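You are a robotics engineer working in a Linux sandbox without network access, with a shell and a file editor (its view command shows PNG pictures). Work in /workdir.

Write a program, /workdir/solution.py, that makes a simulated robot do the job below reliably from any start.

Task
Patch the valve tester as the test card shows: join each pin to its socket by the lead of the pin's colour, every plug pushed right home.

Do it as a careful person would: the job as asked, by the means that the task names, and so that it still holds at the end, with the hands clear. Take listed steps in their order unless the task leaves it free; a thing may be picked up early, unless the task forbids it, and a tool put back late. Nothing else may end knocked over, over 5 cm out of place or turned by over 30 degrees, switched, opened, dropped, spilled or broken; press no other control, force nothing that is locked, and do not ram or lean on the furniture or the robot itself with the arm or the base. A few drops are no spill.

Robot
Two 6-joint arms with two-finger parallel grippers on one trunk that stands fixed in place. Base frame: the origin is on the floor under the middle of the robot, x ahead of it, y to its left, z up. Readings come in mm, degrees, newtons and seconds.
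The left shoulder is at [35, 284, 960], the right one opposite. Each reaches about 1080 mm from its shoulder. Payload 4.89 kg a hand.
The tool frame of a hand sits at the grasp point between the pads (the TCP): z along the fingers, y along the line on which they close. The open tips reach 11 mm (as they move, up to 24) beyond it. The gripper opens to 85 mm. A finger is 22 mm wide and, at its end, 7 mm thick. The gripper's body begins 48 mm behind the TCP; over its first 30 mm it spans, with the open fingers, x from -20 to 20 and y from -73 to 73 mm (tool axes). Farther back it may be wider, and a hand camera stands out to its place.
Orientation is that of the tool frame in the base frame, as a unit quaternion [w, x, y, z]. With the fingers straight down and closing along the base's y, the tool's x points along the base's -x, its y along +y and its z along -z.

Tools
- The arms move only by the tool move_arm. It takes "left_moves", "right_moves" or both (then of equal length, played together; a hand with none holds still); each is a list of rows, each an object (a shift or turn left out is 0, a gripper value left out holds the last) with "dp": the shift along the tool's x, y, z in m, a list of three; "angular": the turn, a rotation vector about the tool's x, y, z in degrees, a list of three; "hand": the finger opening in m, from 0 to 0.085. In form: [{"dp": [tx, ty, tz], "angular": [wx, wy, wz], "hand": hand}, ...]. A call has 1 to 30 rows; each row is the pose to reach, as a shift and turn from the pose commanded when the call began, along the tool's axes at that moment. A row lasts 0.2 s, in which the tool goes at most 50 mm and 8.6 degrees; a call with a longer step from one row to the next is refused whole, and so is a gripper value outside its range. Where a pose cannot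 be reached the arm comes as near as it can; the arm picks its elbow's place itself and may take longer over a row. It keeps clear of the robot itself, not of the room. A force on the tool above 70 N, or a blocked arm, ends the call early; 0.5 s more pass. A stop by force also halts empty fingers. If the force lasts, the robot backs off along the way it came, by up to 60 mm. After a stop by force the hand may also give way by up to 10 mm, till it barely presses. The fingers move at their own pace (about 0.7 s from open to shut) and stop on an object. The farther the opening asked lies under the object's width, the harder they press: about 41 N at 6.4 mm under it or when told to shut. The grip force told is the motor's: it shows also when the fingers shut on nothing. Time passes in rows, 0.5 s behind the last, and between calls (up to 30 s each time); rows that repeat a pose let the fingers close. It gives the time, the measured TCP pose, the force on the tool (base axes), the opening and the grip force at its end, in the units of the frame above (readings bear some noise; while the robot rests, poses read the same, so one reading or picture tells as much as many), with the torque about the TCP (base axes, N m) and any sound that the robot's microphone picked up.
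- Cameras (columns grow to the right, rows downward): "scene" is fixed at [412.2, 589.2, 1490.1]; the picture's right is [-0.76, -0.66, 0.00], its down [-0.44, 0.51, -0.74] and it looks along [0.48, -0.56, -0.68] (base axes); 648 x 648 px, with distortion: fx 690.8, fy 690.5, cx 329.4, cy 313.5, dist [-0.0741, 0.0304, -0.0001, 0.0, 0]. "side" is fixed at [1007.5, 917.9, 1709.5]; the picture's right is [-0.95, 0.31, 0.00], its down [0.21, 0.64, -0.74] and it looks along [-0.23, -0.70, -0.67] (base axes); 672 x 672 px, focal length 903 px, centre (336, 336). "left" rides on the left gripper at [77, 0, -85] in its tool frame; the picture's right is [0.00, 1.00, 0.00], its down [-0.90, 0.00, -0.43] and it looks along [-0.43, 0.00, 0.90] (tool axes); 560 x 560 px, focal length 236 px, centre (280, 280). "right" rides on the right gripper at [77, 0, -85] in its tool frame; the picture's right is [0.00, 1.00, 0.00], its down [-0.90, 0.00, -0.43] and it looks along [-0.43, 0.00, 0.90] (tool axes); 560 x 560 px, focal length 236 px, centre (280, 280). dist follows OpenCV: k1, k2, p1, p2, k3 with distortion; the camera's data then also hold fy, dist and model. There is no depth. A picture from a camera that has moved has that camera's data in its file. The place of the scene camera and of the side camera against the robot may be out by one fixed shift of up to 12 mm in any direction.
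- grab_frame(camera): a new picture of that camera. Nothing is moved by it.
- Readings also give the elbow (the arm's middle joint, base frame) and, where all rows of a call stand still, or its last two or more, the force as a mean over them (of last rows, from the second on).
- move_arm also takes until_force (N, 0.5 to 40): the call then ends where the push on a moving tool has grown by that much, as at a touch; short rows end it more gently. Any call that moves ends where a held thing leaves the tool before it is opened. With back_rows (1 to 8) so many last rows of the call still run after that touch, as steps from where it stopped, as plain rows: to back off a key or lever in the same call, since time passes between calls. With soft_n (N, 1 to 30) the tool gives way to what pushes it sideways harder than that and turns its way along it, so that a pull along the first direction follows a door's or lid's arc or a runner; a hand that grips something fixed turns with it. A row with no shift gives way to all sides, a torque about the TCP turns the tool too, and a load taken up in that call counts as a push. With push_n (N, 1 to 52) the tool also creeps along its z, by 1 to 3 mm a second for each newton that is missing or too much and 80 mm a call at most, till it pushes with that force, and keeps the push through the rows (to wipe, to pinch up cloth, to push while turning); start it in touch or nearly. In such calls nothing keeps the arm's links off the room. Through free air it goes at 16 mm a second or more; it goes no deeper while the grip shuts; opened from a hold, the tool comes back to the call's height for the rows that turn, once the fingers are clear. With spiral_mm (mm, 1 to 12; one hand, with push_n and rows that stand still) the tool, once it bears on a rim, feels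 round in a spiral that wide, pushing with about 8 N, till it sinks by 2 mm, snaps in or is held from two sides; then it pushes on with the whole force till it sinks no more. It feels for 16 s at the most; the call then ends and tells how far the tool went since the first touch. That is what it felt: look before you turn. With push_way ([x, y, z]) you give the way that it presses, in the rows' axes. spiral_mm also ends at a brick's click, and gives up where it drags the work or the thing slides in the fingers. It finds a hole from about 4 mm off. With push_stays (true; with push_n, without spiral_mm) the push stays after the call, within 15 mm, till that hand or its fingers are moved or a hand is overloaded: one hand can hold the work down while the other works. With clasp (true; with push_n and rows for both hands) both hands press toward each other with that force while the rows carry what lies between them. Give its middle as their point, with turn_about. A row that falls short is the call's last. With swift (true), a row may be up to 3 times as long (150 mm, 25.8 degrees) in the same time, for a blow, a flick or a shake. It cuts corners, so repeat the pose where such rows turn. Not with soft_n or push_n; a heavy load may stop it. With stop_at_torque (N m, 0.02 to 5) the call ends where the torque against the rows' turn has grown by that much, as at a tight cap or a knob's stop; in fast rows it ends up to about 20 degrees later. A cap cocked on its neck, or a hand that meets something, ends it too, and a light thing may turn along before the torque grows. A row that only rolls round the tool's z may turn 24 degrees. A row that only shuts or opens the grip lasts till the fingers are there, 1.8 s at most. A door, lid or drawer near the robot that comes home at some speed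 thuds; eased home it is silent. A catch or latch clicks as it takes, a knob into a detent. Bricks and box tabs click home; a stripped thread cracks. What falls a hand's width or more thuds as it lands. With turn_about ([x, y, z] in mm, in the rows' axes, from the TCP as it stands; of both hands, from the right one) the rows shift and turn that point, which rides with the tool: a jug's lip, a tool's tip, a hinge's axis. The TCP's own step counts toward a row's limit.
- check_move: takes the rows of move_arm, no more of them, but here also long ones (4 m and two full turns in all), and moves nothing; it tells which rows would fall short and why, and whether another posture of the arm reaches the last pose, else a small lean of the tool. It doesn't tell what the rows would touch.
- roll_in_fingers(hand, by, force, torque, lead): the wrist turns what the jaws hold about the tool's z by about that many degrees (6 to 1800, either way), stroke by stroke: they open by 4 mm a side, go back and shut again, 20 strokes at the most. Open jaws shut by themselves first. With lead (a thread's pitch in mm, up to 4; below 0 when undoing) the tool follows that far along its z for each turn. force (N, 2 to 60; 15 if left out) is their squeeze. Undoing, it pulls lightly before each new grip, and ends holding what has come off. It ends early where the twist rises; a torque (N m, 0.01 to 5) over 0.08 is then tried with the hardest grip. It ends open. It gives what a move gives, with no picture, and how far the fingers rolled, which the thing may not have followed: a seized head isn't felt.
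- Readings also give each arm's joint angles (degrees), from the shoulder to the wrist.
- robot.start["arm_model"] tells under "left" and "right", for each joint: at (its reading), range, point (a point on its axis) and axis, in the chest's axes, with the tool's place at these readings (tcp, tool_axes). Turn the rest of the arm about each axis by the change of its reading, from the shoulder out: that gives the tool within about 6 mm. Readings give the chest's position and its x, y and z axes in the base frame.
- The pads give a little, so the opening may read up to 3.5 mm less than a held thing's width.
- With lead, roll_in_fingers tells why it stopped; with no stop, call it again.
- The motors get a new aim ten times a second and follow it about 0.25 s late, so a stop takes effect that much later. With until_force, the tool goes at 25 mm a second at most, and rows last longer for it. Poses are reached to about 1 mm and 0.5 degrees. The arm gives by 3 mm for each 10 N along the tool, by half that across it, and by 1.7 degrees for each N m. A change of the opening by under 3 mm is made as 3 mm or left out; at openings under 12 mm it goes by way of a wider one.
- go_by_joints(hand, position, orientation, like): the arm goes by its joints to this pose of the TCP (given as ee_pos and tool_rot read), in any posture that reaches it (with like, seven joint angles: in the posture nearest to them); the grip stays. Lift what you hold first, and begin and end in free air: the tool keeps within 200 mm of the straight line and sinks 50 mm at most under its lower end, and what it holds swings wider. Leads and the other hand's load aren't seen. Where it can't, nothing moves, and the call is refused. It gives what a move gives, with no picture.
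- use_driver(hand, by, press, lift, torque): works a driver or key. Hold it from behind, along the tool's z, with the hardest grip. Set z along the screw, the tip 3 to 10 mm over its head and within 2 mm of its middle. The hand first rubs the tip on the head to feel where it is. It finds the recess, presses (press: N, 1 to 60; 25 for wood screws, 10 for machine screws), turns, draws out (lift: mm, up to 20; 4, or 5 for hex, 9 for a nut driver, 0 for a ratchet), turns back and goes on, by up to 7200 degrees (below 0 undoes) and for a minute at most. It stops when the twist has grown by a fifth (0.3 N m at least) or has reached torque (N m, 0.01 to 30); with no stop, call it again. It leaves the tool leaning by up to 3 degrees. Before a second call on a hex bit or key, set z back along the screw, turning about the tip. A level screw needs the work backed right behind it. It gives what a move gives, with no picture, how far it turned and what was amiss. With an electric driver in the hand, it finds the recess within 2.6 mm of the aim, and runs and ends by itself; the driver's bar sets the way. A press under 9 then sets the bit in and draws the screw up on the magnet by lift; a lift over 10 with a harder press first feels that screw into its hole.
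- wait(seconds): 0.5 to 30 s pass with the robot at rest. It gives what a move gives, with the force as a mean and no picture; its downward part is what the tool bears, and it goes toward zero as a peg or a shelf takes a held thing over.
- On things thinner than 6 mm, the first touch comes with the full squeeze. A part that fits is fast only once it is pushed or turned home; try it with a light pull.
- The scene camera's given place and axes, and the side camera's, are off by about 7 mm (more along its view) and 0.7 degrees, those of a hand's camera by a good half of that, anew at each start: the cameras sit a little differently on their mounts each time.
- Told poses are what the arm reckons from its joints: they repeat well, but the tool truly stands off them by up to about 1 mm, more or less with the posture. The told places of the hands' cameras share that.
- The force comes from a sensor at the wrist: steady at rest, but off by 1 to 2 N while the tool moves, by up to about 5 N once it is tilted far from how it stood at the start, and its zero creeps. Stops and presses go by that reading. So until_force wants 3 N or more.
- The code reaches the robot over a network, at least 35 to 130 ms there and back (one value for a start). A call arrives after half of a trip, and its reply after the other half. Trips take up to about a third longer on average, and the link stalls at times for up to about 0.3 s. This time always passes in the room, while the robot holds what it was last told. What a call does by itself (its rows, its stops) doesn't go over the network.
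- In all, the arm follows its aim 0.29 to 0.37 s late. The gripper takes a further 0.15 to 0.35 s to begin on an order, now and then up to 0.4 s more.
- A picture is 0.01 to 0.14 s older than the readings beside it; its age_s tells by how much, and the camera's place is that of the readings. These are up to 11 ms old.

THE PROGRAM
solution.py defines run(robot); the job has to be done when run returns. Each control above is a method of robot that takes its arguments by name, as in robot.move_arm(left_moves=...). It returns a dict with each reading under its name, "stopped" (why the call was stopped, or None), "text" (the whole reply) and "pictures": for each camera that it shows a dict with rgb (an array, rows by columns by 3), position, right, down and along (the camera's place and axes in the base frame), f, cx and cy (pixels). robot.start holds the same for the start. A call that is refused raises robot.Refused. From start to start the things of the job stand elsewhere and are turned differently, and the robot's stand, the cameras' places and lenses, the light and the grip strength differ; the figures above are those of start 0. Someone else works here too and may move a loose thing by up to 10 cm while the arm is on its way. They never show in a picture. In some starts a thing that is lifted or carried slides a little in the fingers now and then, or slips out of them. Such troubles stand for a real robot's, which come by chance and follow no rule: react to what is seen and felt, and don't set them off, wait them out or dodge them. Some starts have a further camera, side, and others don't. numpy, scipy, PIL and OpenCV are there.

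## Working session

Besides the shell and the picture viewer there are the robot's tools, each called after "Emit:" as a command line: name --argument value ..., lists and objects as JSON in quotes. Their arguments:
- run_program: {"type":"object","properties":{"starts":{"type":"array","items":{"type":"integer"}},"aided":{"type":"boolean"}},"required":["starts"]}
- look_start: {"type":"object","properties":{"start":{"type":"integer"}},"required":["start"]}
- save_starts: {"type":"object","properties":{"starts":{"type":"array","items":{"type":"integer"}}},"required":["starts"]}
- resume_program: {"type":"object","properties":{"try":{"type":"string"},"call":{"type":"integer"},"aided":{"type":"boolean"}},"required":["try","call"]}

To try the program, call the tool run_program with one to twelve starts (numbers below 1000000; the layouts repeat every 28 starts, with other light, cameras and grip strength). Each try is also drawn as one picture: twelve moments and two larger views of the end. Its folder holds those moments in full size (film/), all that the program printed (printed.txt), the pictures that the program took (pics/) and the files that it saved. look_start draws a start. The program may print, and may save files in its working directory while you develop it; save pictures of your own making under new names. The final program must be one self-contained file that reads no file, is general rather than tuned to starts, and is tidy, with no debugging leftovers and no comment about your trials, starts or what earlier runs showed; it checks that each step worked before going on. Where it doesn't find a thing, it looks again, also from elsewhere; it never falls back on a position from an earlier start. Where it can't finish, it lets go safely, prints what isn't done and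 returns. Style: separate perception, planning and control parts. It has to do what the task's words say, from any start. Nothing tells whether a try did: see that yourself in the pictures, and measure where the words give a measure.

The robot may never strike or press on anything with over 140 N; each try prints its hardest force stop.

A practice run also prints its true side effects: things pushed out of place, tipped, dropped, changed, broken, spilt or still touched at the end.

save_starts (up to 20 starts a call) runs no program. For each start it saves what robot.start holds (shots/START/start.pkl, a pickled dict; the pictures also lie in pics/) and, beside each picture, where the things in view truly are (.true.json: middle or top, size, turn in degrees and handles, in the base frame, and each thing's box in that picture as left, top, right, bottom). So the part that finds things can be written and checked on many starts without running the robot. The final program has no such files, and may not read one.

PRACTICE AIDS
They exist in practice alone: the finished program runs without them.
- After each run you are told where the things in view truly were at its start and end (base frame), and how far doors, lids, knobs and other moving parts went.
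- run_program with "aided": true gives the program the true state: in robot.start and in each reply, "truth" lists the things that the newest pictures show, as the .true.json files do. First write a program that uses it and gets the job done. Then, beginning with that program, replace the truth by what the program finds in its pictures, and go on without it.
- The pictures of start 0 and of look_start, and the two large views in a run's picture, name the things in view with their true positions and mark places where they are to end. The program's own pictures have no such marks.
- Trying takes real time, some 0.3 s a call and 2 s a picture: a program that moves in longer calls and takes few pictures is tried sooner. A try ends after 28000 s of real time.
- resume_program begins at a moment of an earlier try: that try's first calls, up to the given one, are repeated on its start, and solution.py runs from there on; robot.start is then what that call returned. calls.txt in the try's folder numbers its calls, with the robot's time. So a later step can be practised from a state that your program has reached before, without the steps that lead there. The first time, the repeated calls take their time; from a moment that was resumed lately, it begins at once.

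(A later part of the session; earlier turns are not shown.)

```bash
cd /workdir && cat src/80_job.py src/70_control.py
```

```text
# ========================================================================= the job

class Job:
    """Surveys the bench, then patches lead after lead."""

    def __init__(self, robot):
        self.arms, self.plan = Arms(robot), Planner(robot.start)
        self.targets = {colour: SOCKET_ROW.index(CARD[colour]) for colour in PIN_ROW}
        self.leads, self.levels, self.covered, self.overviews = {}, {}, set(), {}
        self.grips = {}

    # --- moving

    def travel(self, goals, openings=None, hanging=None, pace=Arms.ROW_MM):
        """Bring hands to their goals through free air."""
        widths = {hand: max(self.arms.opening(hand), (openings or {}).get(hand, 0)) for hand in HANDS}
        stages = self.plan.route(self.arms.poses(), goals, widths, hanging)
        self.go(*stages, openings=openings, pace=pace)

    def go(self, *stages, **options):
        if not self.arms.move(*stages, **options):
            raise Setback("a move was stopped: %s" % self.arms.reading["stopped"])

    def settle(self, hand, pose):
        """Take out what a move has left between a hand and its pose."""
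        for _ in range(2):
            distance, angle = gap(self.arms.pose(hand), pose)
            if distance > 0.6 or angle > 0.6:
                self.go({hand: pose}, pace=15)

    def view_from(self, hand, pose, **options):
        self.travel({hand: pose}, **options)
        return self.arms.look(hand)

    # --- surveying

    def survey(self):
        """Find the tester, the card, the bench's ends and the leads, and put the cameras right."""
        self.travel({"right": resting("right")})
        for y in (-40, 160, -160):
            first = self.view_from("left", Pose(np.array([740.0, y, 980.0]), FINGERS_DOWN))
            tester, score = search_tester(first, (771, 781, 791))
            if score > 0.5:
                break
        else:
            raise Setback("the tester is not in sight")
        self.plan.tester = tester
        panel, cards, benches = [first], [], []
        for hand in HANDS:
            side, middle = SIDE[hand], tester.origin + tester.uphill * 25
            for place in ((200, 5, 180, 0), (190, 35, 180 - 40 * side, -45 * side),
                          (190, 30, 180 + 30 * side, 40 * side), (170, 50, 180, 0)):
                panel.append(self.view_from(hand, looking(middle, *place)))
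            cards.append(self.view_from(hand, Pose(tester.origin + (-10, 70 * side, 200),
                                                   leaning(70, -EX))))
            benches += self.look_over_bench(hand)
            self.travel({hand: resting(hand)})
        tester, self.arms.mounts, counts, miss = calibrate(panel, tester, self.arms.mounts)
        note("calibrated", tester.origin, tester.yaw, self.arms.mounts, counts, miss)
        self.plan.tester = tester
        for hand in HANDS:
            self.arms.palettes[hand] = Palette([view for view in panel if view.hand == hand], tester)
        for view in cards + benches:
            view.set_mount(self.arms.mounts[view.hand])
            view.palette = self.arms.palettes[view.hand]
        self.plan.card, fit = find_card(cards, tester)
        self.plan.front, self.plan.wall = bench_ends(benches, tester)
        note("room", self.plan.card.origin, fit, self.plan.front, self.plan.wall)
        finds = lying_leads(benches, tester)
        self.leads = {colour: [find.plug for find in pair] for colour, pair in finds.items()}
        self.levels = {colour: np.mean([find.level for find in pair]) for colour, pair in finds.items()}
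        for view in benches:
            self.covered |= covered_leads(view, self.leads, tester.bench)
        self.overviews = benches
        note("leads", {c: [(round(f.fit, 2), f.plug.middle, round(f.level, 2)) for f in p]
                       for c, p in finds.items()}, self.covered)
        dump("survey", (tester.origin, tester.yaw, self.arms.mounts,
                        {h: p.__dict__ for h, p in self.arms.palettes.items()}))

    def look_over_bench(self, hand):
        origin = self.plan.tester.origin
        return [self.view_from(hand, Pose(origin + (ahead, 270 * SIDE[hand], 110), leaning(lean, -EX)))
                for ahead, lean in ((-60, 5), (70, 20))]

    # --- lifting a lead

    def plugs_in_view(self, view, colour, middle, reach):
        twin = TWINS.get(colour)
        finds = lying_plugs(view, colour, self.plan.tester, middle, reach)
        if twin in self.leads:
            finds = [find for find in finds if abs(find.level - self.levels[colour])
                     < abs(find.level - self.levels[twin])]
        return [find.plug for find in finds[:2]]

    def pick_up(self, colour):
        """Grip one plug of a lying lead; tells the hand."""
        bench, plugs = self.plan.tester.bench, self.leads[colour]
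        hand = "left" if self.plan.tester.local(plugs[0].middle)[1] < 0 else "right"
        view = min((view for view in self.overviews if view.hand == hand),
                   key=lambda view: np.linalg.norm(view.position - plugs[0].middle))
        for attempt in range(4):
            here = self.arms.pose(hand)

            def clutter(pose):
                moved = gap(here, pose)[1] / 40 + gap(here, pose)[0] / 100 if attempt else 0
                return 25 * clutter_under(view, pose, bench) + moved

            _, plug, pose, approach = self.plan.pick([hand], plugs, clutter)
            note("pick", colour, plug, tilt_and_roll(pose.R), clutter_under(view, pose, bench))
            distance, angle = gap(here, approach)
            if attempt and distance < 20 and angle < 15:
                break
            view = self.view_from(hand, approach, openings={hand: OPEN_TO_PICK})
            plugs = self.plugs_in_view(view, colour, plug.middle, 150)
            if not plugs:
                raise Setback("the lead is not where it was")
        above = shifted(pose, UP * 16)
        self.go({hand: above}, pace=25)
        self.settle(hand, above)
        self.arms.move({hand: pose}, pace=4, until_force=4)
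        width = self.arms.grip(hand, SHUT)
        if not 9.5 < width < 18:
            raise Setback("the fingers missed the plug")
        held = plug.in_tool(self.arms.pose(hand))
        self.grips[hand] = Plug(held.tip * (1, 0, 1), unit(held.axis * (1, 0, 1)))
        self.go({hand: above}, {hand: approach}, pace=15)
        return hand

    def lift(self, hand):
        """Raise a gripped lead clear of the bench and bring it to the station."""
        grip, goal = self.grips[hand], self.plan.holding(hand, self.grips[hand])
        pose = self.arms.pose(hand)
        lowest = hanging_place(grip.in_base(pose))[2] - BARREL_MIDDLE
        rise = self.plan.tester.bench + 45 - lowest
        now, widths = self.arms.poses(), {h: self.arms.opening(h) for h in HANDS}
        ways = [[{hand: shifted(pose, -EX * back * 0.7 + UP * rise * 0.2)},
                 {hand: Pose(pose.p - EX * back + UP * rise, turn(EY, -back / 6) @ pose.R)}]
                for back in (0, 40, 80, 120, 160)]
        way = max(ways, key=lambda way: min(self.plan.way_margin(now, way, widths), 8))
        self.go(*way, pace=25)
        other = OTHER[hand]
        self.travel({hand: goal}, hanging=(hand, grip), pace=30)

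    # --- passing plugs from hand to hand

    def take_hanging(self, hand, colour):
        """Take the plug that hangs from the other hand."""
        holder = OTHER[hand]
        middle = hanging_place(self.grips[holder].in_base(self.arms.pose(holder)))
        views = [self.view_from(hand, pose, openings={hand: OPEN_TO_TAKE})
                 for pose in self.plan.watching(hand, middle)]
        plug, fit = hanging_plug(views, colour, middle, (70, 70, 55))
        note("hanging", plug, fit, "expected", middle, "held", self.grips[holder].in_base(self.arms.pose(holder)))
        if fit < 0.45:
            raise Setback("no plug hangs from the hand")
        self.go({hand: backed(self.plan.taking(hand, plug), 45)}, pace=25)
        views.append(self.arms.look(hand))
        plug, fit = fit_plug(views, colour, plug, (2, 2, 2), (4, 4))
        note("refit", plug, fit, [fit_plug([v], colour, plug, (2, 2, 2), (4, 4)) for v in views])
        pose = self.plan.taking(hand, plug)
        self.go({hand: pose}, pace=15)
        self.settle(hand, pose)
        peek(self, hand)
        width = self.arms.grip(hand, SHUT)
        if not 10 < width < 13.5:
            raise Setback("the fingers missed the hanging plug")
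        held = plug.in_tool(self.arms.pose(hand))
        self.grips[hand] = Plug(held.tip * (1, 0, 1), unit(held.axis * (1, 0, 1)))
        note("grip", hand, self.grips[hand])
        peek(self, hand, "scene")

    def swing(self, goals):
        """Stages that bring two hands with one lead between them round each other to their goals."""
        now = self.arms.poses()
        ways = {hand: blend(now[hand], goals[hand], (0.25, 0.5, 0.75)) for hand in HANDS}
        stages = []
        for left, right in zip(ways["left"], ways["right"]):
            span = (self.grips["left"].in_base(left).at(PLUG_END)
                    - self.grips["right"].in_base(right).at(PLUG_END))
            wanted = np.sqrt(max(165 ** 2 - span[0] ** 2 - span[2] ** 2, 0))
            spread = EY * max(0.0, min(wanted, 140) - span[1]) / 2
            stages.append({"left": shifted(left, spread), "right": shifted(right, -spread)})
        return stages + [goals]

    def let_hang(self, hand):
        """Lower this hand's plug under the other hand and let it go."""
        holder = OTHER[hand]
        held = self.plan.holding(holder, self.grips[holder])
        station = self.plan.station()
        axes = self.plan.taking(hand, Plug(station, -UP)).R
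        toward = unit(across(-axes[:, 2], UP))
        pose = Pose(station + toward * 20 + UP * 10 - axes @ self.grips[hand].middle, axes)
        stages = self.swing({holder: held, hand: pose})
        note("swing margin", self.plan.way_margin(self.arms.poses(), stages, {h: 12 for h in HANDS}))
        self.go(*stages, pace=30)
        peek(self, "scene")
        self.arms.grip(hand, OPEN_TO_TAKE)
        del self.grips[hand]
        self.go({hand: backed(pose, 60)}, pace=20)

    # --- plugging in

    def plug_in(self, hand, mark, azimuth):
        """Push the held plug home from just above its socket."""
        grip, tester = self.grips[hand], self.plan.tester

        def height():
            return float((grip.in_base(self.arms.pose(hand)).tip - tester.socket(*mark)) @ tester.normal)

        near = self.plan.plugging(grip, mark, azimuth, 5)
        self.settle(hand, near)
        peek(self, hand)
        self.arms.move({hand: shifted(near, -tester.normal * 17)}, pace=2.5, until_force=4)
        note("touch at", height())
        self.arms.press(hand, grip.axis, 30, spiral_mm=4)
        snapped = self.arms.heard("snap")
        note("pushed to", height(), snapped, tester.local(grip.in_base(self.arms.pose(hand)).tip + tester.normal * -height()) - tester.local(tester.socket(*mark)))
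        if not snapped:
            self.arms.press(hand, grip.axis, 48, spiral_mm=2)
            snapped = self.arms.heard("snap")
            note("pushed again to", height(), snapped)
        peek(self, hand)
        if not snapped and height() > -14:
            raise Setback("the plug did not go home")
        self.arms.grip(hand, OPEN_AT_PANEL)
        del self.grips[hand]
        self.go({hand: backed(self.arms.pose(hand), 150)}, pace=20)

    def connect(self, colour):
        """Plug in the two plugs that the hands hold: the upper one, then the lower one."""
        tester, plan = self.plan.tester, self.plan
        upper, lower = (1, self.targets[colour]), (0, PIN_ROW.index(colour))
        ways = {hand: (plan.plugging_way(hand, self.grips[hand], upper),
                       plan.plugging_way(OTHER[hand], self.grips[OTHER[hand]], lower)) for hand in HANDS}
        first = min(HANDS, key=lambda hand: ways[hand][0][0] + ways[hand][1][0])
        second = OTHER[first]
        (_, first_way), (_, second_way) = ways[first]
        note("ways", ways, first)
        waiting_way = SIDE[second] * max(25, second_way * SIDE[second])

        def pair(height, second_height):
            aside = -tester.row * SIDE[second] * 95 - tester.uphill * 90
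            return {first: plan.plugging(self.grips[first], upper, first_way, height),
                    second: shifted(plan.plugging(self.grips[second], upper, waiting_way, second_height), aside)}

        high = pair(165, 185)
        shift = across(plan.station() - np.mean([pose.p for pose in high.values()], axis=0), UP)
        stages = self.swing({hand: shifted(pose, shift * 0.7) for hand, pose in high.items()}) + [high]
        note("pair margin", plan.way_margin(self.arms.poses(), stages, {h: 12 for h in HANDS}))
        self.go(*stages, pace=30)
        peek(self, first, second, "scene")
        self.go(pair(5, 65), pace=20)
        self.plug_in(first, upper, first_way)
        peek(self, "scene")
        self.travel({first: resting(first)})
        grip = self.grips[second]
        self.go({second: shifted(plan.plugging(grip, lower, second_way, 60), -tester.uphill * 35)},
                {second: plan.plugging(grip, lower, second_way, 45)},
                {second: plan.plugging(grip, lower, second_way, 5)}, pace=20)
        self.plug_in(second, lower, second_way)
        plan.patched.append((upper, lower))
        self.travel({second: resting(second)})
        peek(self, "scene")

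    def patch(self, colour):
        first = self.pick_up(colour)
        self.lift(first)
        self.take_hanging(OTHER[first], colour)
        self.let_hang(first)
        self.take_hanging(first, colour)
        self.connect(colour)
        del self.leads[colour]


# ========================================================================= control

class Arms:
    """Moves both arms to poses in the base frame, and takes the hands' pictures."""

    ROWS_A_CALL, ROW_MM, ROW_DEGREES = 30, 45.0, 8.0

    def __init__(self, robot):
        self.robot, self.reading = robot, robot.start
        self.mounts = {hand: np.zeros(6) for hand in HANDS}
        self.palettes = {hand: None for hand in HANDS}

    def pose(self, hand):
        w, x, y, z = self.reading[hand + "_tool_rot"]
        return Pose(np.array(self.reading[hand + "_ee_pos"], float),
                    Rotation.from_quat([x, y, z, w]).as_matrix())

    def poses(self):
        return {hand: self.pose(hand) for hand in HANDS}

    def opening(self, hand):
        return float(self.reading[hand + "_opening"])

    def force(self, hand):
        return np.array(self.reading[hand + "_ft_force"], float)

    def heard(self, sound):
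        return any(line.startswith("heard") and sound in line
                   for line in self.reading["text"].splitlines())

    def look(self, hand):
        picture = self.robot.grab_frame(camera=hand)["pictures"][hand]
        return View(hand, picture, self.pose(hand), self.opening(hand),
                    self.mounts[hand], self.palettes[hand])

    def wait(self, seconds):
        self.reading = self.robot.wait(seconds=seconds)

    def send(self, paths, openings=None, **options):
        """One call, with a pose for each row. True if nothing stopped it."""
        rows = {}
        for hand, path in paths.items():
            start = self.pose(hand)
            grip = {"hand": openings[hand] / 1000} if hand in (openings or {}) else {}
            rows[hand + "_moves"] = [
                {"dp": np.round(start.R.T @ (pose.p - start.p) / 1000, 6).tolist(),
                 "angular": np.round(rotation_vector(start.R.T @ pose.R), 3).tolist(), **grip}
                for pose in path]
        self.reading = self.robot.move_arm(**rows, **options)
        return not self.reading["stopped"]

    def rows(self, stages, pace):
        """The poses, row by row, that lead through the stages, easing in and out of each."""
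        hands = [hand for hand in HANDS if any(hand in stage for stage in stages)]
        paths = {hand: [] for hand in hands}
        now = {hand: self.pose(hand) for hand in hands}
        for stage in stages:
            goals, count = {**now, **stage}, 1.0
            for hand in hands:
                probe = blend(now[hand], goals[hand], np.linspace(0, 1, 9))
                distance, angle = np.max([gap(a, b) for a, b in zip(probe, probe[1:])], 0) * 8
                count = max(count, distance / pace, angle / self.ROW_DEGREES)
            ramp = int(min(3, count // 2))
            steps = np.arange(1, int(np.ceil(count)) + ramp + 1)
            speeds = np.minimum(np.minimum(steps, steps[::-1]) / (ramp + 1), 1.0)
            for hand in hands:
                paths[hand] += blend(now[hand], goals[hand], np.cumsum(speeds) / speeds.sum())
            now = goals
        return paths

    def move(self, *stages, pace=ROW_MM, openings=None, **options):
        """Go through stages, each a pose for one or both hands. True if nothing stopped it."""
        paths = self.rows(stages, pace)
        while any(paths.values()):
            count = 1
            while count < self.ROWS_A_CALL and all(
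                    count < len(path) and gap(self.pose(hand), path[count])[1] < 160
                    for hand, path in paths.items()):
                count += 1
            part = {hand: path[:count] for hand, path in paths.items()}
            if not self.send(part, openings, **options):
                return False
            paths = {hand: path[count:] for hand, path in paths.items()}
            if any(paths.values()):
                misses = [gap(self.pose(hand), part[hand][-1]) for hand in part]
                if np.any(np.max(misses, axis=0) > (15, 5)):
                    return False
                bridge = self.rows([{hand: path[0] for hand, path in paths.items()}], pace)
                paths = {hand: bridge[hand] + path[1:] for hand, path in paths.items()}
        return True

    def grip(self, hand, opening):
        """Drive the fingers to an opening and tell the one that they reach."""
        self.send({hand: [self.pose(hand)]}, {hand: opening})
        return self.opening(hand)

    def press(self, hand, way, force, **options):
        """Push along a way in the tool's axes until the hand sinks no more."""
        self.send({hand: [self.pose(hand)] * 3}, push_n=force, push_way=way.tolist(), **options)
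```

```bash
cd /workdir && cat src/55_plan.py src/50_kin.py
```

```text
GRIP_SLANT = 35.0
OPEN_WIDE, OPEN_TO_PICK, OPEN_TO_TAKE, OPEN_AT_PANEL, SHUT = 85.0, 26.0, 45.0, 23.0, 0.0

# A plug as it is best held: slanted in the pads, its barrel 6 mm proud of the fingertips.
BEST_AXIS = turn(EY, GRIP_SLANT) @ UP
BEST_GRIP = Plug(np.array([0.0, 0.0, 12.0]) + BEST_AXIS * 39.5, BEST_AXIS)


def placing(grip, tip, axis, side):
    """The pose that puts a held plug at tip, along axis, with the wrist leaning toward side."""
    axes = frame(axis, side) @ frame(grip.axis, EX).T
    return Pose(tip - axes @ grip.tip, axes)


def backed(pose, distance):
    return shifted(pose, -pose.R[:, 2] * distance)


def looking(target, distance, lean, side, roll):
    """A pose from which the hand's camera sees target clear of the fingers."""
    axes = leaning(lean, heading(side), roll)
    return Pose(target - axes @ (unit([-0.3, 0, 0.95]) * distance + [77, 0, -85]), axes)


def resting(hand):
    return Pose(np.array([600.0, SIDE[hand] * 320, 1020.0]), leaning(20, -EX))


def hanging_place(held):
    """Where the other plug's middle hangs when this plug is held in the air."""
    rise = -held.axis[2]
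    return held.at(PLUG_END) - across(held.axis, UP) * 35 - UP * (227 - 49 * rise - 24 * rise ** 2)


def patching_order(targets, covered):
    """An order of the leads that fills the upper row outward, and takes top leads first.

    targets gives each colour's column; covered holds pairs (lower lead, upper lead).
    """
    colours = sorted(targets, key=targets.get)
    orders = []
    for ways in product((False, True), repeat=len(colours) - 1):
        low = high = ways.count(False)
        order = [colours[low]]
        for way in ways:
            low, high = low - (not way), high + way
            order.append(colours[high if way else low])
        orders.append(order)

    def cost(order):
        early = sum(order.index(lower) < order.index(upper) for lower, upper in covered)
        crossed = sum(min(PIN_ROW.index(a), targets[a]) < targets[b] < max(PIN_ROW.index(a), targets[a])
                      for i, a in enumerate(order) for b in order[i + 1:])
        return 10 * early + crossed + 0.1 * abs(targets[order[0]] - 4)

    return min(orders, key=cost)


class Planner:
    """Chooses poses and ways that the arms can reach and that keep clear of the room."""

    def __init__(self, start):
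        chest = Pose(np.array(start["chest position"], float), np.array(start["chest axes"]).T)
        self.models = {hand: ArmModel(start["arm_model"][hand], chest) for hand in HANDS}
        self.tester, self.card, self.front, self.wall = None, None, 0.0, -560.0
        self.patched = []

    # --- clearance

    def body(self, hand, pose, opening):
        """The balls that cover a hand and its arm; None if the pose is out of reach."""
        joints = self.models[hand].solve(pose)
        if joints is None:
            return None
        return np.vstack([hand_balls(pose, opening), self.models[hand].balls(joints)])

    def distance(self, points):
        """How far points lie from the bench, the wall, the tester and the card."""
        gaps = [points[:, 1] - self.wall]
        if self.tester:
            local = self.tester.local(points)
            gaps += [points[:, 2] - self.tester.bench, self.tester.distance(points),
                     box_distance(local, (100, -150, 0), (160, 150, 55)),
                     box_distance(local, (110, -20, 0), (150, 20, 90))]
        if self.card:
            gaps.append(self.card.distance(points))
        return np.min(gaps, axis=0)

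    def margin(self, poses, openings, hanging=None):
        """The least gap between the arms, or a hanging lead, and all else; pads aside."""
        bodies = [self.body(hand, pose, openings[hand]) for hand, pose in poses.items()]
        if any(body is None for body in bodies):
            return -999.0
        gaps = [balls_gap(*bodies) - 10] if len(bodies) == 2 else []
        gaps += [np.min(self.distance(body[4:, :3]) - body[4:, 3]) for body in bodies]
        if hanging:
            hand, grip = hanging
            lowest = hanging_place(grip.in_base(poses[hand])) - UP * BARREL_MIDDLE
            gaps += [self.distance(lowest[None])[0] - 15, self.wiring_distance(lowest[None])[0]]
        return float(min(gaps))

    def wiring_distance(self, points):
        """How far points lie from the space that the patched leads take up."""
        if not self.patched:
            return np.full(len(points), 999.0)
        panel = (points - self.tester.origin) @ np.column_stack(
            [self.tester.row, self.tester.uphill, self.tester.normal])
        return box_distance(panel, (-165, -35, 0), (165, ROW_GAP + 25, 145))

    def way_margin(self, now, stages, openings, hanging=None):
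        least = 999.0
        for stage in stages:
            goals = {**now, **stage}
            steps = max(max(np.divide(gap(now[hand], goals[hand]), (30, 10))) for hand in now)
            shares = np.linspace(0, 1, int(steps) + 2)[1:]
            ways = {hand: blend(now[hand], goals[hand], shares) for hand in now}
            for i in range(len(shares)):
                poses = {hand: way[i] for hand, way in ways.items()}
                least = min(least, self.margin(poses, openings, hanging))
                for hand in stage:
                    balls = hand_balls(poses[hand], openings[hand])
                    least = min(least, np.min(self.wiring_distance(balls[:, :3]) - balls[:, 3]) + 25)
            now = goals
        return least

    def route(self, now, goals, openings, hanging=None):
        """Stages that bring the hands from now to their goals, round what is in the way."""
        ends = [self.way_margin(poses, [poses], openings, hanging)
                for poses in (now, {**now, **goals})]
        wanted = min(20.0, min(ends) - 2)
        ways = [[goals]]
        for back, rise in ((0, 70), (70, 30), (60, 150), (160, 60), (150, 220), (260, 160)):
            shift = UP * rise - EX * back
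            first, second = ({hand: shifted(poses[hand], shift) for hand in goals}
                             for poses in (now, goals))
            ways += [[second, goals], [first, goals], [first, second, goals]]
        margins = []
        for way in ways:
            margins.append(self.way_margin(now, way, openings, hanging))
            if margins[-1] >= wanted > -500:
                return way
        if max(margins) < 0:
            raise Setback("there is no free way for the arms")
        return ways[int(np.argmax(margins))]

    # --- picking a plug off the bench

    def picks(self, plug):
        """Ways to grip a lying plug's barrel: (awkwardness, pose)."""
        yaw = np.degrees(np.arctan2(plug.axis[1], plug.axis[0]))
        pads = np.array([(x, y * (OPEN_TO_PICK / 2 + FINGER_THICKNESS), FINGER_TIP)
                         for x in (-FINGER_HALF_WIDTH, FINGER_HALF_WIDTH) for y in (-1, 1)])
        for skew, lean, tilt in product((0, -12, 12, -23, 23, -33, 33), (20, 5, 32, 44, 56, -20, -35),
                                        (0, -7, 7)):
            way = heading(yaw + skew)
            axes = turn(way, tilt) @ leaning(lean, -way, yaw + skew - 180)
            slope = np.tan(np.radians(abs(lean)))
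            chord = (min(5 / slope, 2 * FINGER_HALF_WIDTH) - 5 * slope) / 2 * np.sign(lean)
            corner = np.array([-FINGER_HALF_WIDTH * np.sign(lean), 0, FINGER_TIP])
            place = plug.middle - way * chord - axes @ corner
            place[2] = plug.middle[2] - BARREL_RADIUS + 1.0 - np.min(pads @ axes[2])
            cost = (skew / 16) ** 2 + ((lean - 20) / 30) ** 2 + (tilt / 5) ** 2
            yield cost, Pose(place, axes)

    def pick(self, hands, plugs, clutter):
        """The best (hand, plug, pose, approach) for these plugs; clutter rates a pose."""
        ways = [(cost + clutter(pose), hand, plug, pose)
                for plug in plugs for cost, pose in self.picks(plug) for hand in hands]
        best, best_cost = None, 99.0
        for cost, hand, plug, pose in sorted(ways, key=lambda way: way[0]):
            if cost > best_cost:
                break
            pads = hand_balls(pose, OPEN_TO_PICK)[:4]
            if np.min(self.tester.distance(pads[:, :3])) < 9:
                continue
            lifted = shifted(pose, UP * 12)
            for approach in (shifted(pose, UP * 60), backed(shifted(pose, UP * 25), 60)):
                margin = min(self.margin({hand: p}, {hand: OPEN_TO_PICK}) for p in (lifted, approach))
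                total = cost + max(0.0, 30 - margin) / 8
                if margin > 8 and total < best_cost:
                    best, best_cost = (hand, plug, pose, approach), total
        if best is None:
            raise Setback("no plug of the lead can be reached")
        return best

    # --- passing a hanging plug from hand to hand

    def station(self):
        """Where a lead is passed on: its hanging plug's middle, over the bench beside the tester."""
        corner = self.tester.socket(0, 0) - self.tester.row * 31
        return np.array([max(self.front + 105, corner[0] - 60), corner[1] + 125, self.tester.bench + 80])

    def taking(self, hand, plug):
        """The pose that takes a hanging plug in the best grip."""
        return placing(BEST_GRIP, plug.tip, plug.axis, heading(180 - 45 * SIDE[hand]))

    def watching(self, hand, middle):
        """Two poses from which a hand sees a plug that hangs near middle."""
        pose = self.taking(hand, Plug(middle - UP * BARREL_MIDDLE, -UP))
        outward = pose.R[:, 1] * np.sign(pose.R[1, 1]) * SIDE[hand]
        return [shifted(backed(pose, 85), outward * aside + pose.R[:, 0] * 15) for aside in (35, -35)]

    def holding(self, hand, grip):
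        """The pose in which a hand lets its lead hang at the station."""
        station, other = self.station(), OTHER[hand]
        takes = self.watching(other, station)
        takes.append(self.taking(other, Plug(station - UP * BARREL_MIDDLE, -UP)))
        openings = {hand: 12.0, other: OPEN_TO_TAKE}
        best, best_cost = None, 99.0
        for lean, side, roll in product((25, 38, 50), (20, 45), (45, 75, 105)):
            axes = leaning(lean, heading(180 - side * SIDE[hand]), -roll * SIDE[hand])
            held = grip.in_base(Pose(np.zeros(3), axes))
            pose = Pose(station - hanging_place(held), axes)
            margin = min(self.margin({hand: shifted(pose, UP * 15), other: take}, openings)
                         for take in takes)
            cost = max(0.0, 35 - margin) / 8 + 8 * max(0.0, -held.axis[2] - 0.7) + lean / 50 + roll / 150
            if margin > -5 and cost < best_cost:
                best, best_cost = pose, cost
        if best is None:
            raise Setback("the hands cannot meet")
        return best

    # --- plugging in

    def wiring(self):
        """Points on the plugs that stand in the panel, and on the arches of their leads."""
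        plugs, arches, normal = [np.zeros((0, 3))], [np.zeros((0, 3))], self.tester.normal
        angles = np.linspace(0, np.pi, 20)[:, None]
        for marks in self.patched:
            a, b = (self.tester.socket(*mark) for mark in marks)
            plugs += [foot + normal * np.array([[10], [24]]) for foot in (a, b)]
            height = 0.47 * np.sqrt(CABLE_LENGTH ** 2 - 1.2 * np.sum((a - b) ** 2))
            arches.append(a + (b - a) * (1 - np.cos(angles)) / 2
                          + normal * (40 + height * np.sin(angles)))
        return np.vstack(plugs), np.vstack(arches)

    def plugging(self, grip, mark, azimuth, height):
        """The pose with the pin's tip this high over a socket; azimuth turns the lean leftward."""
        normal = self.tester.normal
        return placing(grip, self.tester.socket(*mark) + normal * height, -normal,
                       turn(normal, -azimuth) @ -self.tester.uphill)

    def plugging_way(self, hand, grip, mark):
        """The side from which a hand best comes to a socket: (awkwardness, azimuth)."""
        plugs, arches = self.wiring()
        ways = [(99.0, 0.0)]
        for outward in (-15, 0, 15, 35, 55, 75, 90):
            azimuth = outward * SIDE[hand]
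            poses = [self.plugging(grip, mark, azimuth, height) for height in (-PIN_END, 40, 150)]
            margin = min(self.margin({hand: pose}, {hand: OPEN_AT_PANEL}) for pose in poses)
            balls = hand_balls(poses[0], OPEN_AT_PANEL)

            def depths(points):
                return np.max(balls[:, 3] - np.linalg.norm(points[:, None] - balls[:, :3], axis=2), 1)

            cost = (np.sum(np.maximum(depths(plugs) + 9, 0)) + np.sum(np.maximum(depths(arches) + 10, 0)) / 40
                    + max(0.0, 12 - margin) / 2 + abs(outward - (60 if mark[0] else 10)) / 60)
            if margin > -3:
                ways.append((float(cost), azimuth))
        return min(ways)


# ======================================================================== planning

class ArmModel:
    """One arm's kinematics, from the robot's description of its joints."""

    def __init__(self, model, chest):
        self.used = [i for i, (low, high) in enumerate(model["range"]) if high > low]
        self.home = np.array(model["at"])[self.used]
        self.limits = np.array(model["range"])[self.used].T + [[4, 4, 14, 6, 0, 5],
                                                               [-4, -4, -4, -6, 0, -5]]
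        self.limits[:, 4] = 16, 164
        self.points = chest.p + np.array(model["point"])[self.used] @ chest.R.T
        self.axes = unit(np.array(model["axis"])[self.used]) @ chest.R.T
        tool = np.array(model["tool_axes"]) @ chest.R.T
        self.tool = Pose(chest.p + chest.R @ model["tcp"], frame(tool[2], tool[0]))

    def forward(self, joints):
        """The tool's pose, and a point on each joint with the joint's axis."""
        R, shift = np.eye(3), np.zeros(3)
        points, axes = np.empty((6, 3)), np.empty((6, 3))
        for i, angle in enumerate(joints - self.home):
            points[i], axes[i] = R @ self.points[i] + shift, R @ self.axes[i]
            R = R @ turn(self.axes[i], angle)
            shift = points[i] - R @ self.points[i]
        return Pose(R @ self.tool.p + shift, R @ self.tool.R), points, axes

    def solve(self, pose, joints=None):
        """Joint angles for a pose, in the posture of the given ones; None if out of reach."""
        if joints is None:
            roll = tilt_and_roll(pose.R)[1] - tilt_and_roll(self.tool.R)[1]
            joints = self.home + np.eye(6)[5] * roll * np.sign(self.axes[5, 2])
        for _ in range(16):
            tool, points, axes = self.forward(joints)
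            miss = np.concatenate([pose.p - tool.p,
                                   200 * np.radians(rotation_vector(pose.R @ tool.R.T))])
            if np.linalg.norm(miss) < 0.5:
                fits = np.all((joints > self.limits[0]) & (joints < self.limits[1]))
                return joints if fits else None
            jacobian = np.vstack([np.cross(axes, tool.p - points).T, 200 * axes.T])
            step = np.degrees(np.linalg.solve(jacobian.T @ jacobian + 25 * np.eye(6),
                                              jacobian.T @ miss))
            joints = joints + step * min(1.0, 25 / (np.abs(step).max() + 1e-9))
        return None

    def balls(self, joints):
        """Balls (x, y, z, radius) that cover the forearm and the wrist."""
        tool, points, _ = self.forward(joints)
        elbow, first, second, flange = points[2:6]
        third = flange - tool.R[:, 2] * 100
        centres = [elbow + (first - elbow) * share for share in (0, 0.25, 0.5, 0.75)]
        centres += [first, (first + second) / 2, second, (second + third) / 2, third]
        return np.column_stack([centres, [70, 52, 48, 48, 62, 46, 60, 46, 58]])


def hand_balls(pose, opening):
    """Balls (x, y, z, radius) that cover a hand and its camera; the first four are the pads."""
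    half, tip = opening / 2, finger_tip(opening)
    balls = [(x, side * (half + 3.5), tip - 6, 7) for x in (-6, 6) for side in (-1, 1)]
    for side in (-1, 1):
        balls += [(0, side * (half + 4), tip - 24, 12), (0, side * (half + 7), tip - 46, 17),
                  (0, side * (half / 2 + 30), -52, 24)]
    balls += [(0, 0, -72, 36), (0, 0, -105, 42), (-40, 0, -100, 25), (52, 0, -105, 18),
              (82, 0, -96, 23), (0, 0, -150, 43), (0, 0, -195, 44)]
    balls = np.array(balls, float)
    return np.column_stack([pose.p + balls[:, :3] @ pose.R.T, balls[:, 3]])


def balls_gap(a, b):
    apart = np.linalg.norm(a[:, None, :3] - b[None, :, :3], axis=2)
    return float(np.min(apart - a[:, 3:] - b[:, 3]))
```

```bash
cd /workdir && cat src/10_camera.py src/20_panel.py src/30_plugs.py src/35_room.py
```

```text
# ====================================================================== perception

class View:
    """A hand camera's picture, with the camera's place put right for its mount."""

    def __init__(self, hand, picture, tool, opening, mount, palette):
        self.hand, self.picture, self.tool, self.opening = hand, picture, tool, opening
        self.rgb = np.asarray(picture["rgb"], np.float32)
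        self.f = float(picture["f"])
        self.centre = np.array([picture["cx"], picture["cy"]], float) - 0.5
        told = np.column_stack([picture["right"], picture["down"], picture["along"]])
        self.told = Pose(np.asarray(picture["position"], float), told)
        self.set_mount(mount)
        self.palette, self.matches = palette, {}

    def set_mount(self, mount):
        self.position = self.told.p + self.told.R @ mount[:3]
        self.axes = self.told.R @ cv2.Rodrigues(np.radians(mount[3:]))[0]

    def project(self, points):
        seen = (np.asarray(points, float) - self.position) @ self.axes
        return self.centre + self.f * seen[..., :2] / np.maximum(seen[..., 2:], 1e-3)

    def rays(self, pixels):
        flat = (np.asarray(pixels, float) - self.centre) / self.f
        return unit(np.concatenate([flat, np.ones_like(flat[..., :1])], -1) @ self.axes.T)

    def on_plane(self, pixels, point, normal):
        rays = self.rays(pixels)
        reach = np.dot(point - self.position, normal) / (rays @ normal)
        return self.position + rays * reach[..., None]

    def sample(self, points, image=None):
        """The image's values where a two-dimensional array of points shows; 0 outside."""
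        pixels = np.clip(self.project(points), -99, 9999).astype(np.float32)
        return cv2.remap(self.rgb if image is None else image,
                         pixels[..., 0], pixels[..., 1], cv2.INTER_LINEAR)

    def match(self, colour):
        if colour not in self.matches:
            self.matches[colour] = self.palette.match(self.rgb, colour) * self.clear()
        return self.matches[colour]

    def solid(self):
        """Where the picture shows anything but the bare bench and the hand's own fingers."""
        if None not in self.matches:
            self.matches[None] = self.palette.solid(self.rgb) * self.clear()
        return self.matches[None]

    def clear(self):
        """1 where the picture shows the room, 0 where the hand's own fingers are."""
        mask = np.ones(self.rgb.shape[:2], np.float32)
        half, tip = self.opening / 2, finger_tip(self.opening)
        for side in (-1, 1):
            pad = [(half, tip + 1), (half + 9, tip + 1), (half, tip - 42), (half + 12, tip - 42)]
            link = [(half, tip - 42), (half + 16, tip - 34), (55 + half / 2, -62), (8, -55), (8, -90)]
            palm = [(0, -47), (22, -47), (45, -70), (0, -90)]
            for outline, width in ((pad, 12), (link, 14), (palm, 18)):
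                corners = np.array([(x, side * y, z) for x in (-width, width) for y, z in outline])
                pixels = self.project(self.tool.p + corners @ self.tool.R.T)
                cv2.fillConvexPoly(mask, cv2.convexHull(pixels.astype(np.int32)), 0.0)
        return mask


def level_grid(xs, ys, height):
    x, y = np.meshgrid(xs, ys, indexing="ij")
    return np.stack([x, y, np.full_like(x, height, dtype=float)], -1)


# --- the tester

# The white pin has the panel's own colour, so it is of no use as a mark.
MARKS = [(row, column) for row in (0, 1) for column in range(9) if (row, column) != (0, 8)]


def disc_map(view, xs, ys, height, radius):
    """How much each place of a level plane looks like a disc on the pale panel."""
    pale = view.sample(level_grid(xs, ys, height)).min(axis=2)
    step = xs[1] - xs[0]
    offsets = np.arange(-8, 9) * step
    distance = np.hypot(*np.meshgrid(offsets, offsets))
    inner = (distance < radius - 3).astype(np.float32)
    inside = cv2.filter2D(pale, -1, inner / inner.sum())
    arcs = []
    for angle in np.arange(0, 360, 60):
        dx, dy = heading(angle)[:2] * (radius + 5) / step
        arcs.append(cv2.warpAffine(cv2.blur(pale, (3, 3)), np.float32([[1, 0, dx], [0, 1, dy]]),
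                                   pale.shape[::-1]))
    around = np.sort(arcs, axis=0)[1]
    return np.clip((around - inside) / (around + inside + 40), 0, 0.3)


def search_tester(view, heights):
    """The place where the pattern of sockets fits best, and how well (0 to 1)."""
    step = 2.0
    xs, ys = np.arange(450, 1200, step), np.arange(-600, 600, step)
    rise = ROW_GAP * np.sin(np.radians(SLOPE))
    best, best_score = None, 0.0
    for height in heights:
        maps = [cv2.dilate(disc_map(view, xs, ys, height + rise * row, DISC_RADII[row]),
                           np.ones((3, 3))) for row in (0, 1)]
        for yaw in np.arange(-40, 41, 2.0):
            pattern = Tester(np.zeros(3), yaw)
            total = np.zeros_like(maps[0])
            for row, column in MARKS:
                dx, dy = np.round(pattern.socket(row, column)[:2] / step).astype(int)
                total += np.roll(maps[row], (-dx, -dy), axis=(0, 1))
            total = cv2.blur(total, (3, 3)) / (0.3 * len(MARKS))
            i, j = np.unravel_index(total.argmax(), total.shape)
            if total[i, j] > best_score:
                best, best_score = Tester([xs[i], ys[j], height], yaw), float(total[i, j])
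    return best, best_score


def find_disc(view, tester, mark, reach):
    """The pixel of a socket's middle, from the rim of its disc; None if it is hidden."""
    radius = DISC_RADII[mark[0]]
    angles = np.linspace(0, 2 * np.pi, 36, endpoint=False)
    spokes = np.column_stack([np.cos(angles), np.sin(angles)])
    plane = np.array([tester.row, tester.uphill])
    centre = tester.socket(*mark)
    for span in (reach, 2.0):
        radii = np.arange(radius - span - 1.5, radius + span + 1.6, 0.25)
        colour = view.sample(centre + (spokes @ plane)[:, None] * radii[:, None])
        pale = cv2.GaussianBlur(colour.min(axis=2), (7, 1), 1.5)
        rise = pale[:, 8:] - pale[:, :-8]
        peak = np.clip(rise.argmax(axis=1), 1, rise.shape[1] - 2)
        before, top, after = (rise[np.arange(36), peak + k] for k in (-1, 0, 1))
        fine = np.clip(0.5 * (after - before) / (2 * top - before - after + 1e-6), -1, 1)
        miss = radii[4] + 0.25 * (peak + fine) - radius
        sharp = top > max(12.0, 0.5 * np.percentile(top, 75))
        if sharp.sum() < 20:
            return None
        model = np.column_stack([spokes, np.ones(36)])
        weight = sharp.astype(float)
        for _ in range(6):
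            fit = np.linalg.lstsq(model * weight[:, None], miss * weight, rcond=None)[0]
            left = miss - model @ fit
            weight = sharp / np.sqrt(1 + (left / 0.4) ** 2)
        centre = centre + fit[:2] @ plane
    if (sharp & (np.abs(left) < 0.6)).sum() < 24 or abs(fit[2]) > 0.8:
        return None
    return view.project(centre)


def find_discs(view, tester, reach=3.0):
    found = {mark: find_disc(view, tester, mark, reach) for mark in MARKS}
    return {mark: pixel for mark, pixel in found.items() if pixel is not None}


def disc_errors(view, tester, discs):
    if not discs:
        return np.zeros(0)
    points = np.array([tester.socket(*mark) for mark in discs])
    return (view.project(points) - np.array(list(discs.values()))).ravel()


def calibrate(views, tester, mounts):
    """Fit the tester's place and the cameras' mounts to views of the sockets."""
    for reach in (5.0, 3.0, 2.0):
        discs = [find_discs(view, tester, reach) for view in views]

        def errors(x):
            guess = Tester(x[:3], x[3])
            for view in views:
                view.set_mount(x[4:10] if view.hand == "left" else x[10:16])
            spread = np.tile([4.0, 4.0, 4.0, 0.4, 0.4, 0.4], 2)
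            return np.concatenate([disc_errors(view, guess, seen) / 0.6
                                   for view, seen in zip(views, discs)] + [x[4:] / spread])

        start = np.concatenate([tester.origin, [tester.yaw], mounts["left"], mounts["right"]])
        x = least_squares(errors, start, loss="soft_l1").x
        misses = errors(x)[:-12] * 0.6
        tester, mounts = Tester(x[:3], x[3]), {"left": x[4:10], "right": x[10:16]}
    counts = [len(seen) for seen in discs]
    return tester, mounts, counts, float(np.sqrt(np.mean(misses ** 2))) if len(misses) else 99.0


# --- colours

# Twins have nearly the same tint and differ in brightness; the darker one comes first.
TWIN_PAIRS = (("grey", "white"), ("brown", "orange"))
TWINS = {**dict(TWIN_PAIRS), **{light: dark for dark, light in TWIN_PAIRS}}


def tint(rgb):
    """A colour without its brightness, as two numbers."""
    logs = np.log(np.asarray(rgb, np.float32) + 6)
    return logs @ np.float32([[0.707, 0.408], [0.0, -0.816], [-0.707, 0.408]])


def brightness(rgb):
    return np.log(np.max(rgb, axis=-1) + 6)


class Palette:
    """How one camera shows the bench and the nine colours, taken from the tester's pins."""

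    def __init__(self, views, tester):
        angles = np.linspace(0, 2 * np.pi, 24, endpoint=False)[:, None]
        ring = 7.5 * (np.cos(angles) * tester.row + np.sin(angles) * tester.uphill)
        pins = np.array([tester.socket(0, column) for column in range(9)])
        strip = pins * [1, 1, 0] + UP * tester.bench - tester.back * 65
        discs = np.median([np.median(view.sample(pins[:, None] + ring), 1) for view in views], 0)
        bench = np.median([np.median(view.sample(strip[None])[0], 0) for view in views], 0)
        self.tints = dict(zip(PIN_ROW, tint(discs)))
        self.neutral, self.bench = self.tints["grey"], tint(bench)

    def shaded(self, colour, share):
        """The colour's tint, paled by gloss (share under 1) or deepened by shade."""
        return self.neutral + share * (self.tints[colour] - self.neutral)

    def match(self, rgb, colour):
        """For each pixel, how much it shows this colour rather than the bench (0 to 1)."""
        tints, own = tint(rgb), self.shaded(colour, 0.9)
        edge, share = segment_distance(tints, self.bench, own)
        deep = self.shaded(colour, 1.9 if colour == "brown" else 1.5) + 0.35 * (self.neutral - self.bench)
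        off = np.minimum(edge, segment_distance(tints, own, deep)[0])
        lit = np.clip((rgb.max(axis=-1) - 14) / 14, 0, 1)
        if colour in ("grey", "white"):
            lit = np.clip((rgb.max(axis=-1) - 30) / 20, 0, 1)
        return (np.clip(1.5 * share - 0.25, 0, 1) * np.clip(2 - off / 0.14, 0, 1) * lit
                ).astype(np.float32)

    def solid(self, rgb):
        """For each pixel, how much it differs from the bare bench (0 to 1)."""
        off = np.linalg.norm(tint(rgb) - self.bench, axis=-1)
        return np.clip(off / 0.12 - 0.7, 0, 1).astype(np.float32)

    def is_like(self, rgb, colour):
        """Whether a barrel has the tint of this colour or of its twin."""
        def miss(name):
            return segment_distance(tint(rgb), self.shaded(name, 0.85), self.shaded(name, 1.4))[0]

        return min(PIN_ROW, key=miss) in (colour, TWINS.get(colour))


# --- plugs

def climb(score, start, spread, rounds=9, count=500):
    """The best numbers near start, by drawing guesses ever closer round the best so far."""
    random = np.random.default_rng(0)
    mean, scatter = np.asarray(start, float), np.diag(np.square(spread).astype(float))
    for _ in range(rounds):
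        guesses = random.multivariate_normal(mean, scatter, count, method="eigh")
        guesses[0] = mean
        best = guesses[np.argsort(score(guesses))[-count // 14:]]
        mean, scatter = best.mean(axis=0), 0.15 * scatter + 1.1 * np.cov(best.T)
    return mean, float(score(mean[None])[0])


def plug_outline():
    """Test points in (+) and beside (-) a plug: length, rim, margin, offset and weight.

    Seen at a slant, an end of the barrel bulges by its rim; a margin is kept in the picture.
    """
    points = []
    for side in (-1, 1):
        for length in np.linspace(PIN_END + 3, BARREL_END - 3, 5):
            points += [(length, 0, 0, side * 2.0, 0.5), (length, 0, 0, side * 4.8, 1.0),
                       (length, 0, 0, side * 7.2, -1.0), (length, 0, 0, side * 9.0, -0.5)]
        for end, way in ((PIN_END, -1), (BARREL_END, 1)):
            for margin in (1.2, 3.0):
                points += [(end, way * 4.0, -way * margin, side * 4.5, 1.0),
                           (end, way * 4.0, way * margin, side * 4.8, -1.0)]
        points += [(BARREL_END + 5, 0, 0, side * 1.5, 1.0), (PIN_END - 9, 0, 0, side * 3.3, -0.5),
                   (PLUG_END + 4 + side * 3, 0, 0, 0, 1.0), (-5 + side * 2, 0, 0, 0, -1.0)]
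    points = np.array(points)
    points[:, 4] /= points[:, 4].clip(0).sum()
    return points.T


PLUG_OUTLINE = plug_outline()
LEAST_FIT = 0.55


def outline_score(view, image, tips, axes):
    """How well plugs at these places fit a picture of their colour (up to 1)."""
    length, rim, margin, offset, weight = PLUG_OUTLINE
    rays = unit(tips - axes * BARREL_MIDDLE - view.position)
    cosine = np.abs(np.sum(axes * rays, axis=1, keepdims=True))
    sine = np.sqrt(np.maximum(1 - cosine ** 2, 0.1))
    lengths = length + (rim * cosine + margin) / sine
    points = (tips[:, None] - axes[:, None] * lengths[..., None]
              + unit(np.cross(axes, rays))[:, None] * offset[:, None])
    seen = view.sample(points, image)
    return seen @ weight - np.abs(seen @ (np.minimum(weight, 0) * np.sign(offset)))


def fit_plug(views, colour, guess, shift, swing):
    """The plug near guess that fits the views best, and how well.

    shift is the doubt about its place along x, y and z, swing that about its sideways
    and its upward turn.
    """
    images = [view.match(colour) for view in views]
    level = frame(guess.axis, np.cross(UP if abs(guess.axis[2]) < 0.9 else EX, guess.axis))

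    def places(x):
        axes = unit(guess.axis + np.radians(x[:, 3:]) @ level[:, :2].T)
        return guess.middle + x[:, :3] + axes * BARREL_MIDDLE, axes

    def score(x):
        tips, axes = places(x)
        return np.mean([outline_score(v, image, tips, axes) for v, image in zip(views, images)], 0)

    spread = np.array([*shift, *swing], float)
    best, _ = climb(lambda x: score(x) - 0.004 * np.sum((x / spread) ** 2, axis=1),
                    np.zeros(5), spread)
    tips, axes = places(best[None])
    return Plug(tips[0], axes[0]), float(score(best[None])[0])


def rough_plugs(views, colour, places, axes, count):
    """The best few plugs with their middle at one of these places, along one of these axes."""
    fits = np.zeros((len(axes), len(places)))
    for view in views if len(places) else []:
        image = cv2.GaussianBlur(view.match(colour), (0, 0), 1.0)
        for fit, axis in zip(fits, axes):
            fit += outline_score(view, image, places + axis * BARREL_MIDDLE,
                                 np.broadcast_to(axis, places.shape)) / len(views)
    best, plugs = fits.max(axis=0), []
    while len(plugs) < count and np.any(best > 0.25):
        i = best.argmax()
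        axis = axes[fits[:, i].argmax()]
        plugs.append(Plug(places[i] + axis * BARREL_MIDDLE, axis))
        best[plugs[-1].distance(places) < 9] = 0
    return plugs


def filled_places(views, colour, grid, allowed=True):
    """Those points of a grid round which every view shows the colour."""
    points = grid.reshape(len(grid), -1, 3)
    filled = allowed * np.min([view.sample(points, cv2.blur(view.match(colour), (5, 5)))
                               for view in views], axis=0)
    order = np.argsort(-filled.ravel())[:min(6000, int((filled > 0.5).sum()))]
    return points.reshape(-1, 3)[order]


def barrel_colours(view, plug):
    """The colour of a lying plug's barrel, and that of the bench beside it."""
    side = unit(np.cross(plug.axis, plug.middle - view.position))
    line = np.array([plug.at(length) for length in np.linspace(PIN_END + 4, BARREL_END - 4, 12)])
    inside = view.sample(line[:, None] + side * np.linspace(-3, 3, 5)[:, None]).reshape(-1, 3)
    beside = view.sample(line[:, None] + side * np.array([[-20], [-14], [14], [20]])).reshape(-1, 3)
    bare = beside[np.argsort(view.palette.solid(beside), kind="stable")[:30]]
    return np.median(inside, axis=0), np.median(bare, axis=0)


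Find = namedtuple("Find", "fit plug level")


def lying_plugs(view, colour, tester, middle, reach):
    """The plugs of a colour that lie on the bench round middle, best first.

    Plugs of its twin may be among them; a find's level, its brightness over the bench, tells.
    """
    offsets = np.arange(-reach, reach, 2.0)
    grid = level_grid(middle[0] + offsets, middle[1] + offsets, tester.bench + BARREL_RADIUS)
    bare = cv2.blur(view.sample(grid, 1 - view.solid()), (25, 25))
    crowded = cv2.blur(view.sample(grid, view.match(colour)), (13, 13))
    places = filled_places([view], colour, grid,
                           (bare > 0.3) & (crowded < 0.8) & (tester.distance(grid) > 0))
    axes = np.array([heading(angle) for angle in range(0, 360, 12)])
    found = []
    for guess in rough_plugs([view], colour, places, axes, 6):
        if tester.hides(guess.middle, view.position):
            continue
        turned = Plug(guess.at(2 * BARREL_MIDDLE), -guess.axis)
        plug, fit = max((fit_plug([view], colour, start, (2, 2, 0.01), (5, 0.01))
                         for start in (guess, turned)), key=lambda result: result[1])
        barrel, bench = barrel_colours(view, plug)
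        if fit > LEAST_FIT and view.palette.is_like(barrel, colour):
            found.append(Find(fit, plug, float(brightness(barrel) - brightness(bench))))
    return distinct(found)


def distinct(found):
    """Of finds at the same place only the best; the best come first."""
    kept = []
    for find in sorted(found, key=lambda find: -find.fit):
        if all(other.plug.distance(find.plug.middle) > 9 for other in kept):
            kept.append(find)
    return kept


def lying_leads(views, tester):
    """The plugs of all nine leads, as far as the views show them: {colour: finds}."""
    found = {colour: [find for view in views
                      for find in lying_plugs(view, colour, tester, view.tool.p, 300)]
             for colour in PIN_ROW if colour != "white"}
    leads = {colour: distinct(finds)[:2] for colour, finds in found.items() if colour not in TWINS}
    for dark, light in TWIN_PAIRS:
        four = sorted(distinct(found[dark] + found.get(light, []))[:4], key=lambda find: find.level)
        if len(four) == 4 and four[2].level + four[3].level > four[0].level + four[1].level + 0.4:
            leads[dark], leads[light] = four[:2], four[2:]
    return {colour: finds for colour, finds in leads.items() if len(finds) == 2}


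def clutter_under(view, pose, height):
    """How much lies where the open fingers of this pose come down or close (0 to 1)."""
    foot = pose.p + pose.R[:, 2] * FINGER_TIP
    along, aside = unit(across(pose.R[:, 0], UP)), unit(across(pose.R[:, 1], UP))
    offsets = np.array([*range(-22, -9), *range(10, 23)], float)
    points = foot + along * np.arange(-16, 13, 2.0)[:, None, None] + aside * offsets[:, None]
    points[..., 2] = height + 5
    return float(view.sample(points, view.solid()).mean())


def hanging_plug(views, colour, middle, reach):
    """The plug that hangs within reach (x, y, z) of middle, from two views or more."""
    xs, ys, zs = (np.arange(c - r, c + r + 1, 2.5) for c, r in zip(middle, reach))
    grid = np.stack(np.meshgrid(xs, ys, zs, indexing="ij"), -1)
    axes = [-UP] + [unit(heading(angle) * slant - UP)
                    for slant in (0.25, 0.55) for angle in range(0, 360, 45)]
    guesses = rough_plugs(views, colour, filled_places(views, colour, grid), np.array(axes), 3)
    fits = [fit_plug(views, colour, guess, (2.5, 2.5, 2.5), (8, 8)) for guess in guesses]
    return max(fits, key=lambda result: result[1], default=(None, 0.0))


# --- the card and the bench

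def find_card(views, tester):
    """The place of the test card, from its pale edges, and how well they fit (0 to 1)."""
    shares = np.linspace(0.06, 0.94, 12)
    half, ones = CARD_WIDTH / 2, np.ones_like(shares)
    edges = np.vstack([np.column_stack(edge) for edge in (
        (half * (2 * shares - 1), 0 * ones, 0 * ones, ones),
        (half * (2 * shares - 1), CARD_HEIGHT * ones, 0 * ones, -ones),
        (-half * ones, CARD_HEIGHT * shares, ones, 0 * ones),
        (half * ones, CARD_HEIGHT * shares, -ones, 0 * ones))])

    def score(x, margins):
        yaw, lean = np.radians(x[:, 3:4]), np.radians(CARD_LEAN)
        row = np.hstack([np.sin(yaw), -np.cos(yaw), 0 * yaw])[:, None]
        rise = np.cross(UP, row) * np.sin(lean) + UP * np.cos(lean)
        total = 0
        for view in views:
            for margin in margins:
                for way in (1, -1):
                    flat = edges[:, :2] + way * margin * edges[:, 2:]
                    points = x[:, None, :3] + row * flat[:, :1] + rise * flat[:, 1:]
                    total = total + way * view.sample(points, view.match("white")).mean(axis=1)
        return total / len(views) / len(margins)

    start = [*(tester.origin + tester.back * 210 + UP * 70), tester.yaw]
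    rough, _ = climb(lambda x: score(x, (8, 20, 40)), start, (50, 70, 12, 8))
    best, fit = climb(lambda x: score(x, (2, 4)), rough, (8, 8, 6, 3))
    return Card(best[:3], best[3]), fit


def bench_ends(views, tester):
    """Where the bare bench ends at its front and at its right, as x and y."""
    step = 4.0
    xs, ys = np.arange(400, 1100, step), np.arange(-1000, 600, step)
    grid = level_grid(xs, ys, tester.bench)
    bare = np.max([view.sample(grid, view.clear() - view.solid())
                   for view in views], axis=0) > 0.5
    return (float(xs[np.argmax(bare.sum(axis=1) * step > 200)]),
            float(ys[np.argmax(bare.sum(axis=0) * step > 100)]))


def covered_leads(view, leads, height):
    """Pairs (lower, upper) of those leads (colour: plugs) that lie across each other."""
    offsets = np.arange(-320, 321.0)
    grid = level_grid(view.tool.p[0] + offsets, view.tool.p[1] + offsets, height + 3)

    def parts(mask, plugs):
        labels = cv2.connectedComponents(mask.astype(np.uint8))[1]
        cells = [np.round(plug.middle - grid[0, 0])[:2].clip(0, 640).astype(int) for plug in plugs]
        return labels, [labels[i, j] for i, j in cells]

    shown = {colour: view.sample(grid, view.match(colour)) > 0.4 for colour in leads}
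    bodies, broken = {}, []
    for colour, plugs in leads.items():
        labels, own = parts(shown[colour], plugs)
        body = np.isin(labels, [label for label in own if label])
        bodies[colour] = cv2.dilate(body.astype(np.uint8), np.ones((5, 5))) > 0
        if len(set(own)) == 2 and all(own):
            broken.append(colour)
    return {(colour, other) for colour in broken for other in leads if other != colour
            and len(set(parts(shown[colour] | bodies[other], leads[colour])[1])) == 1}
```

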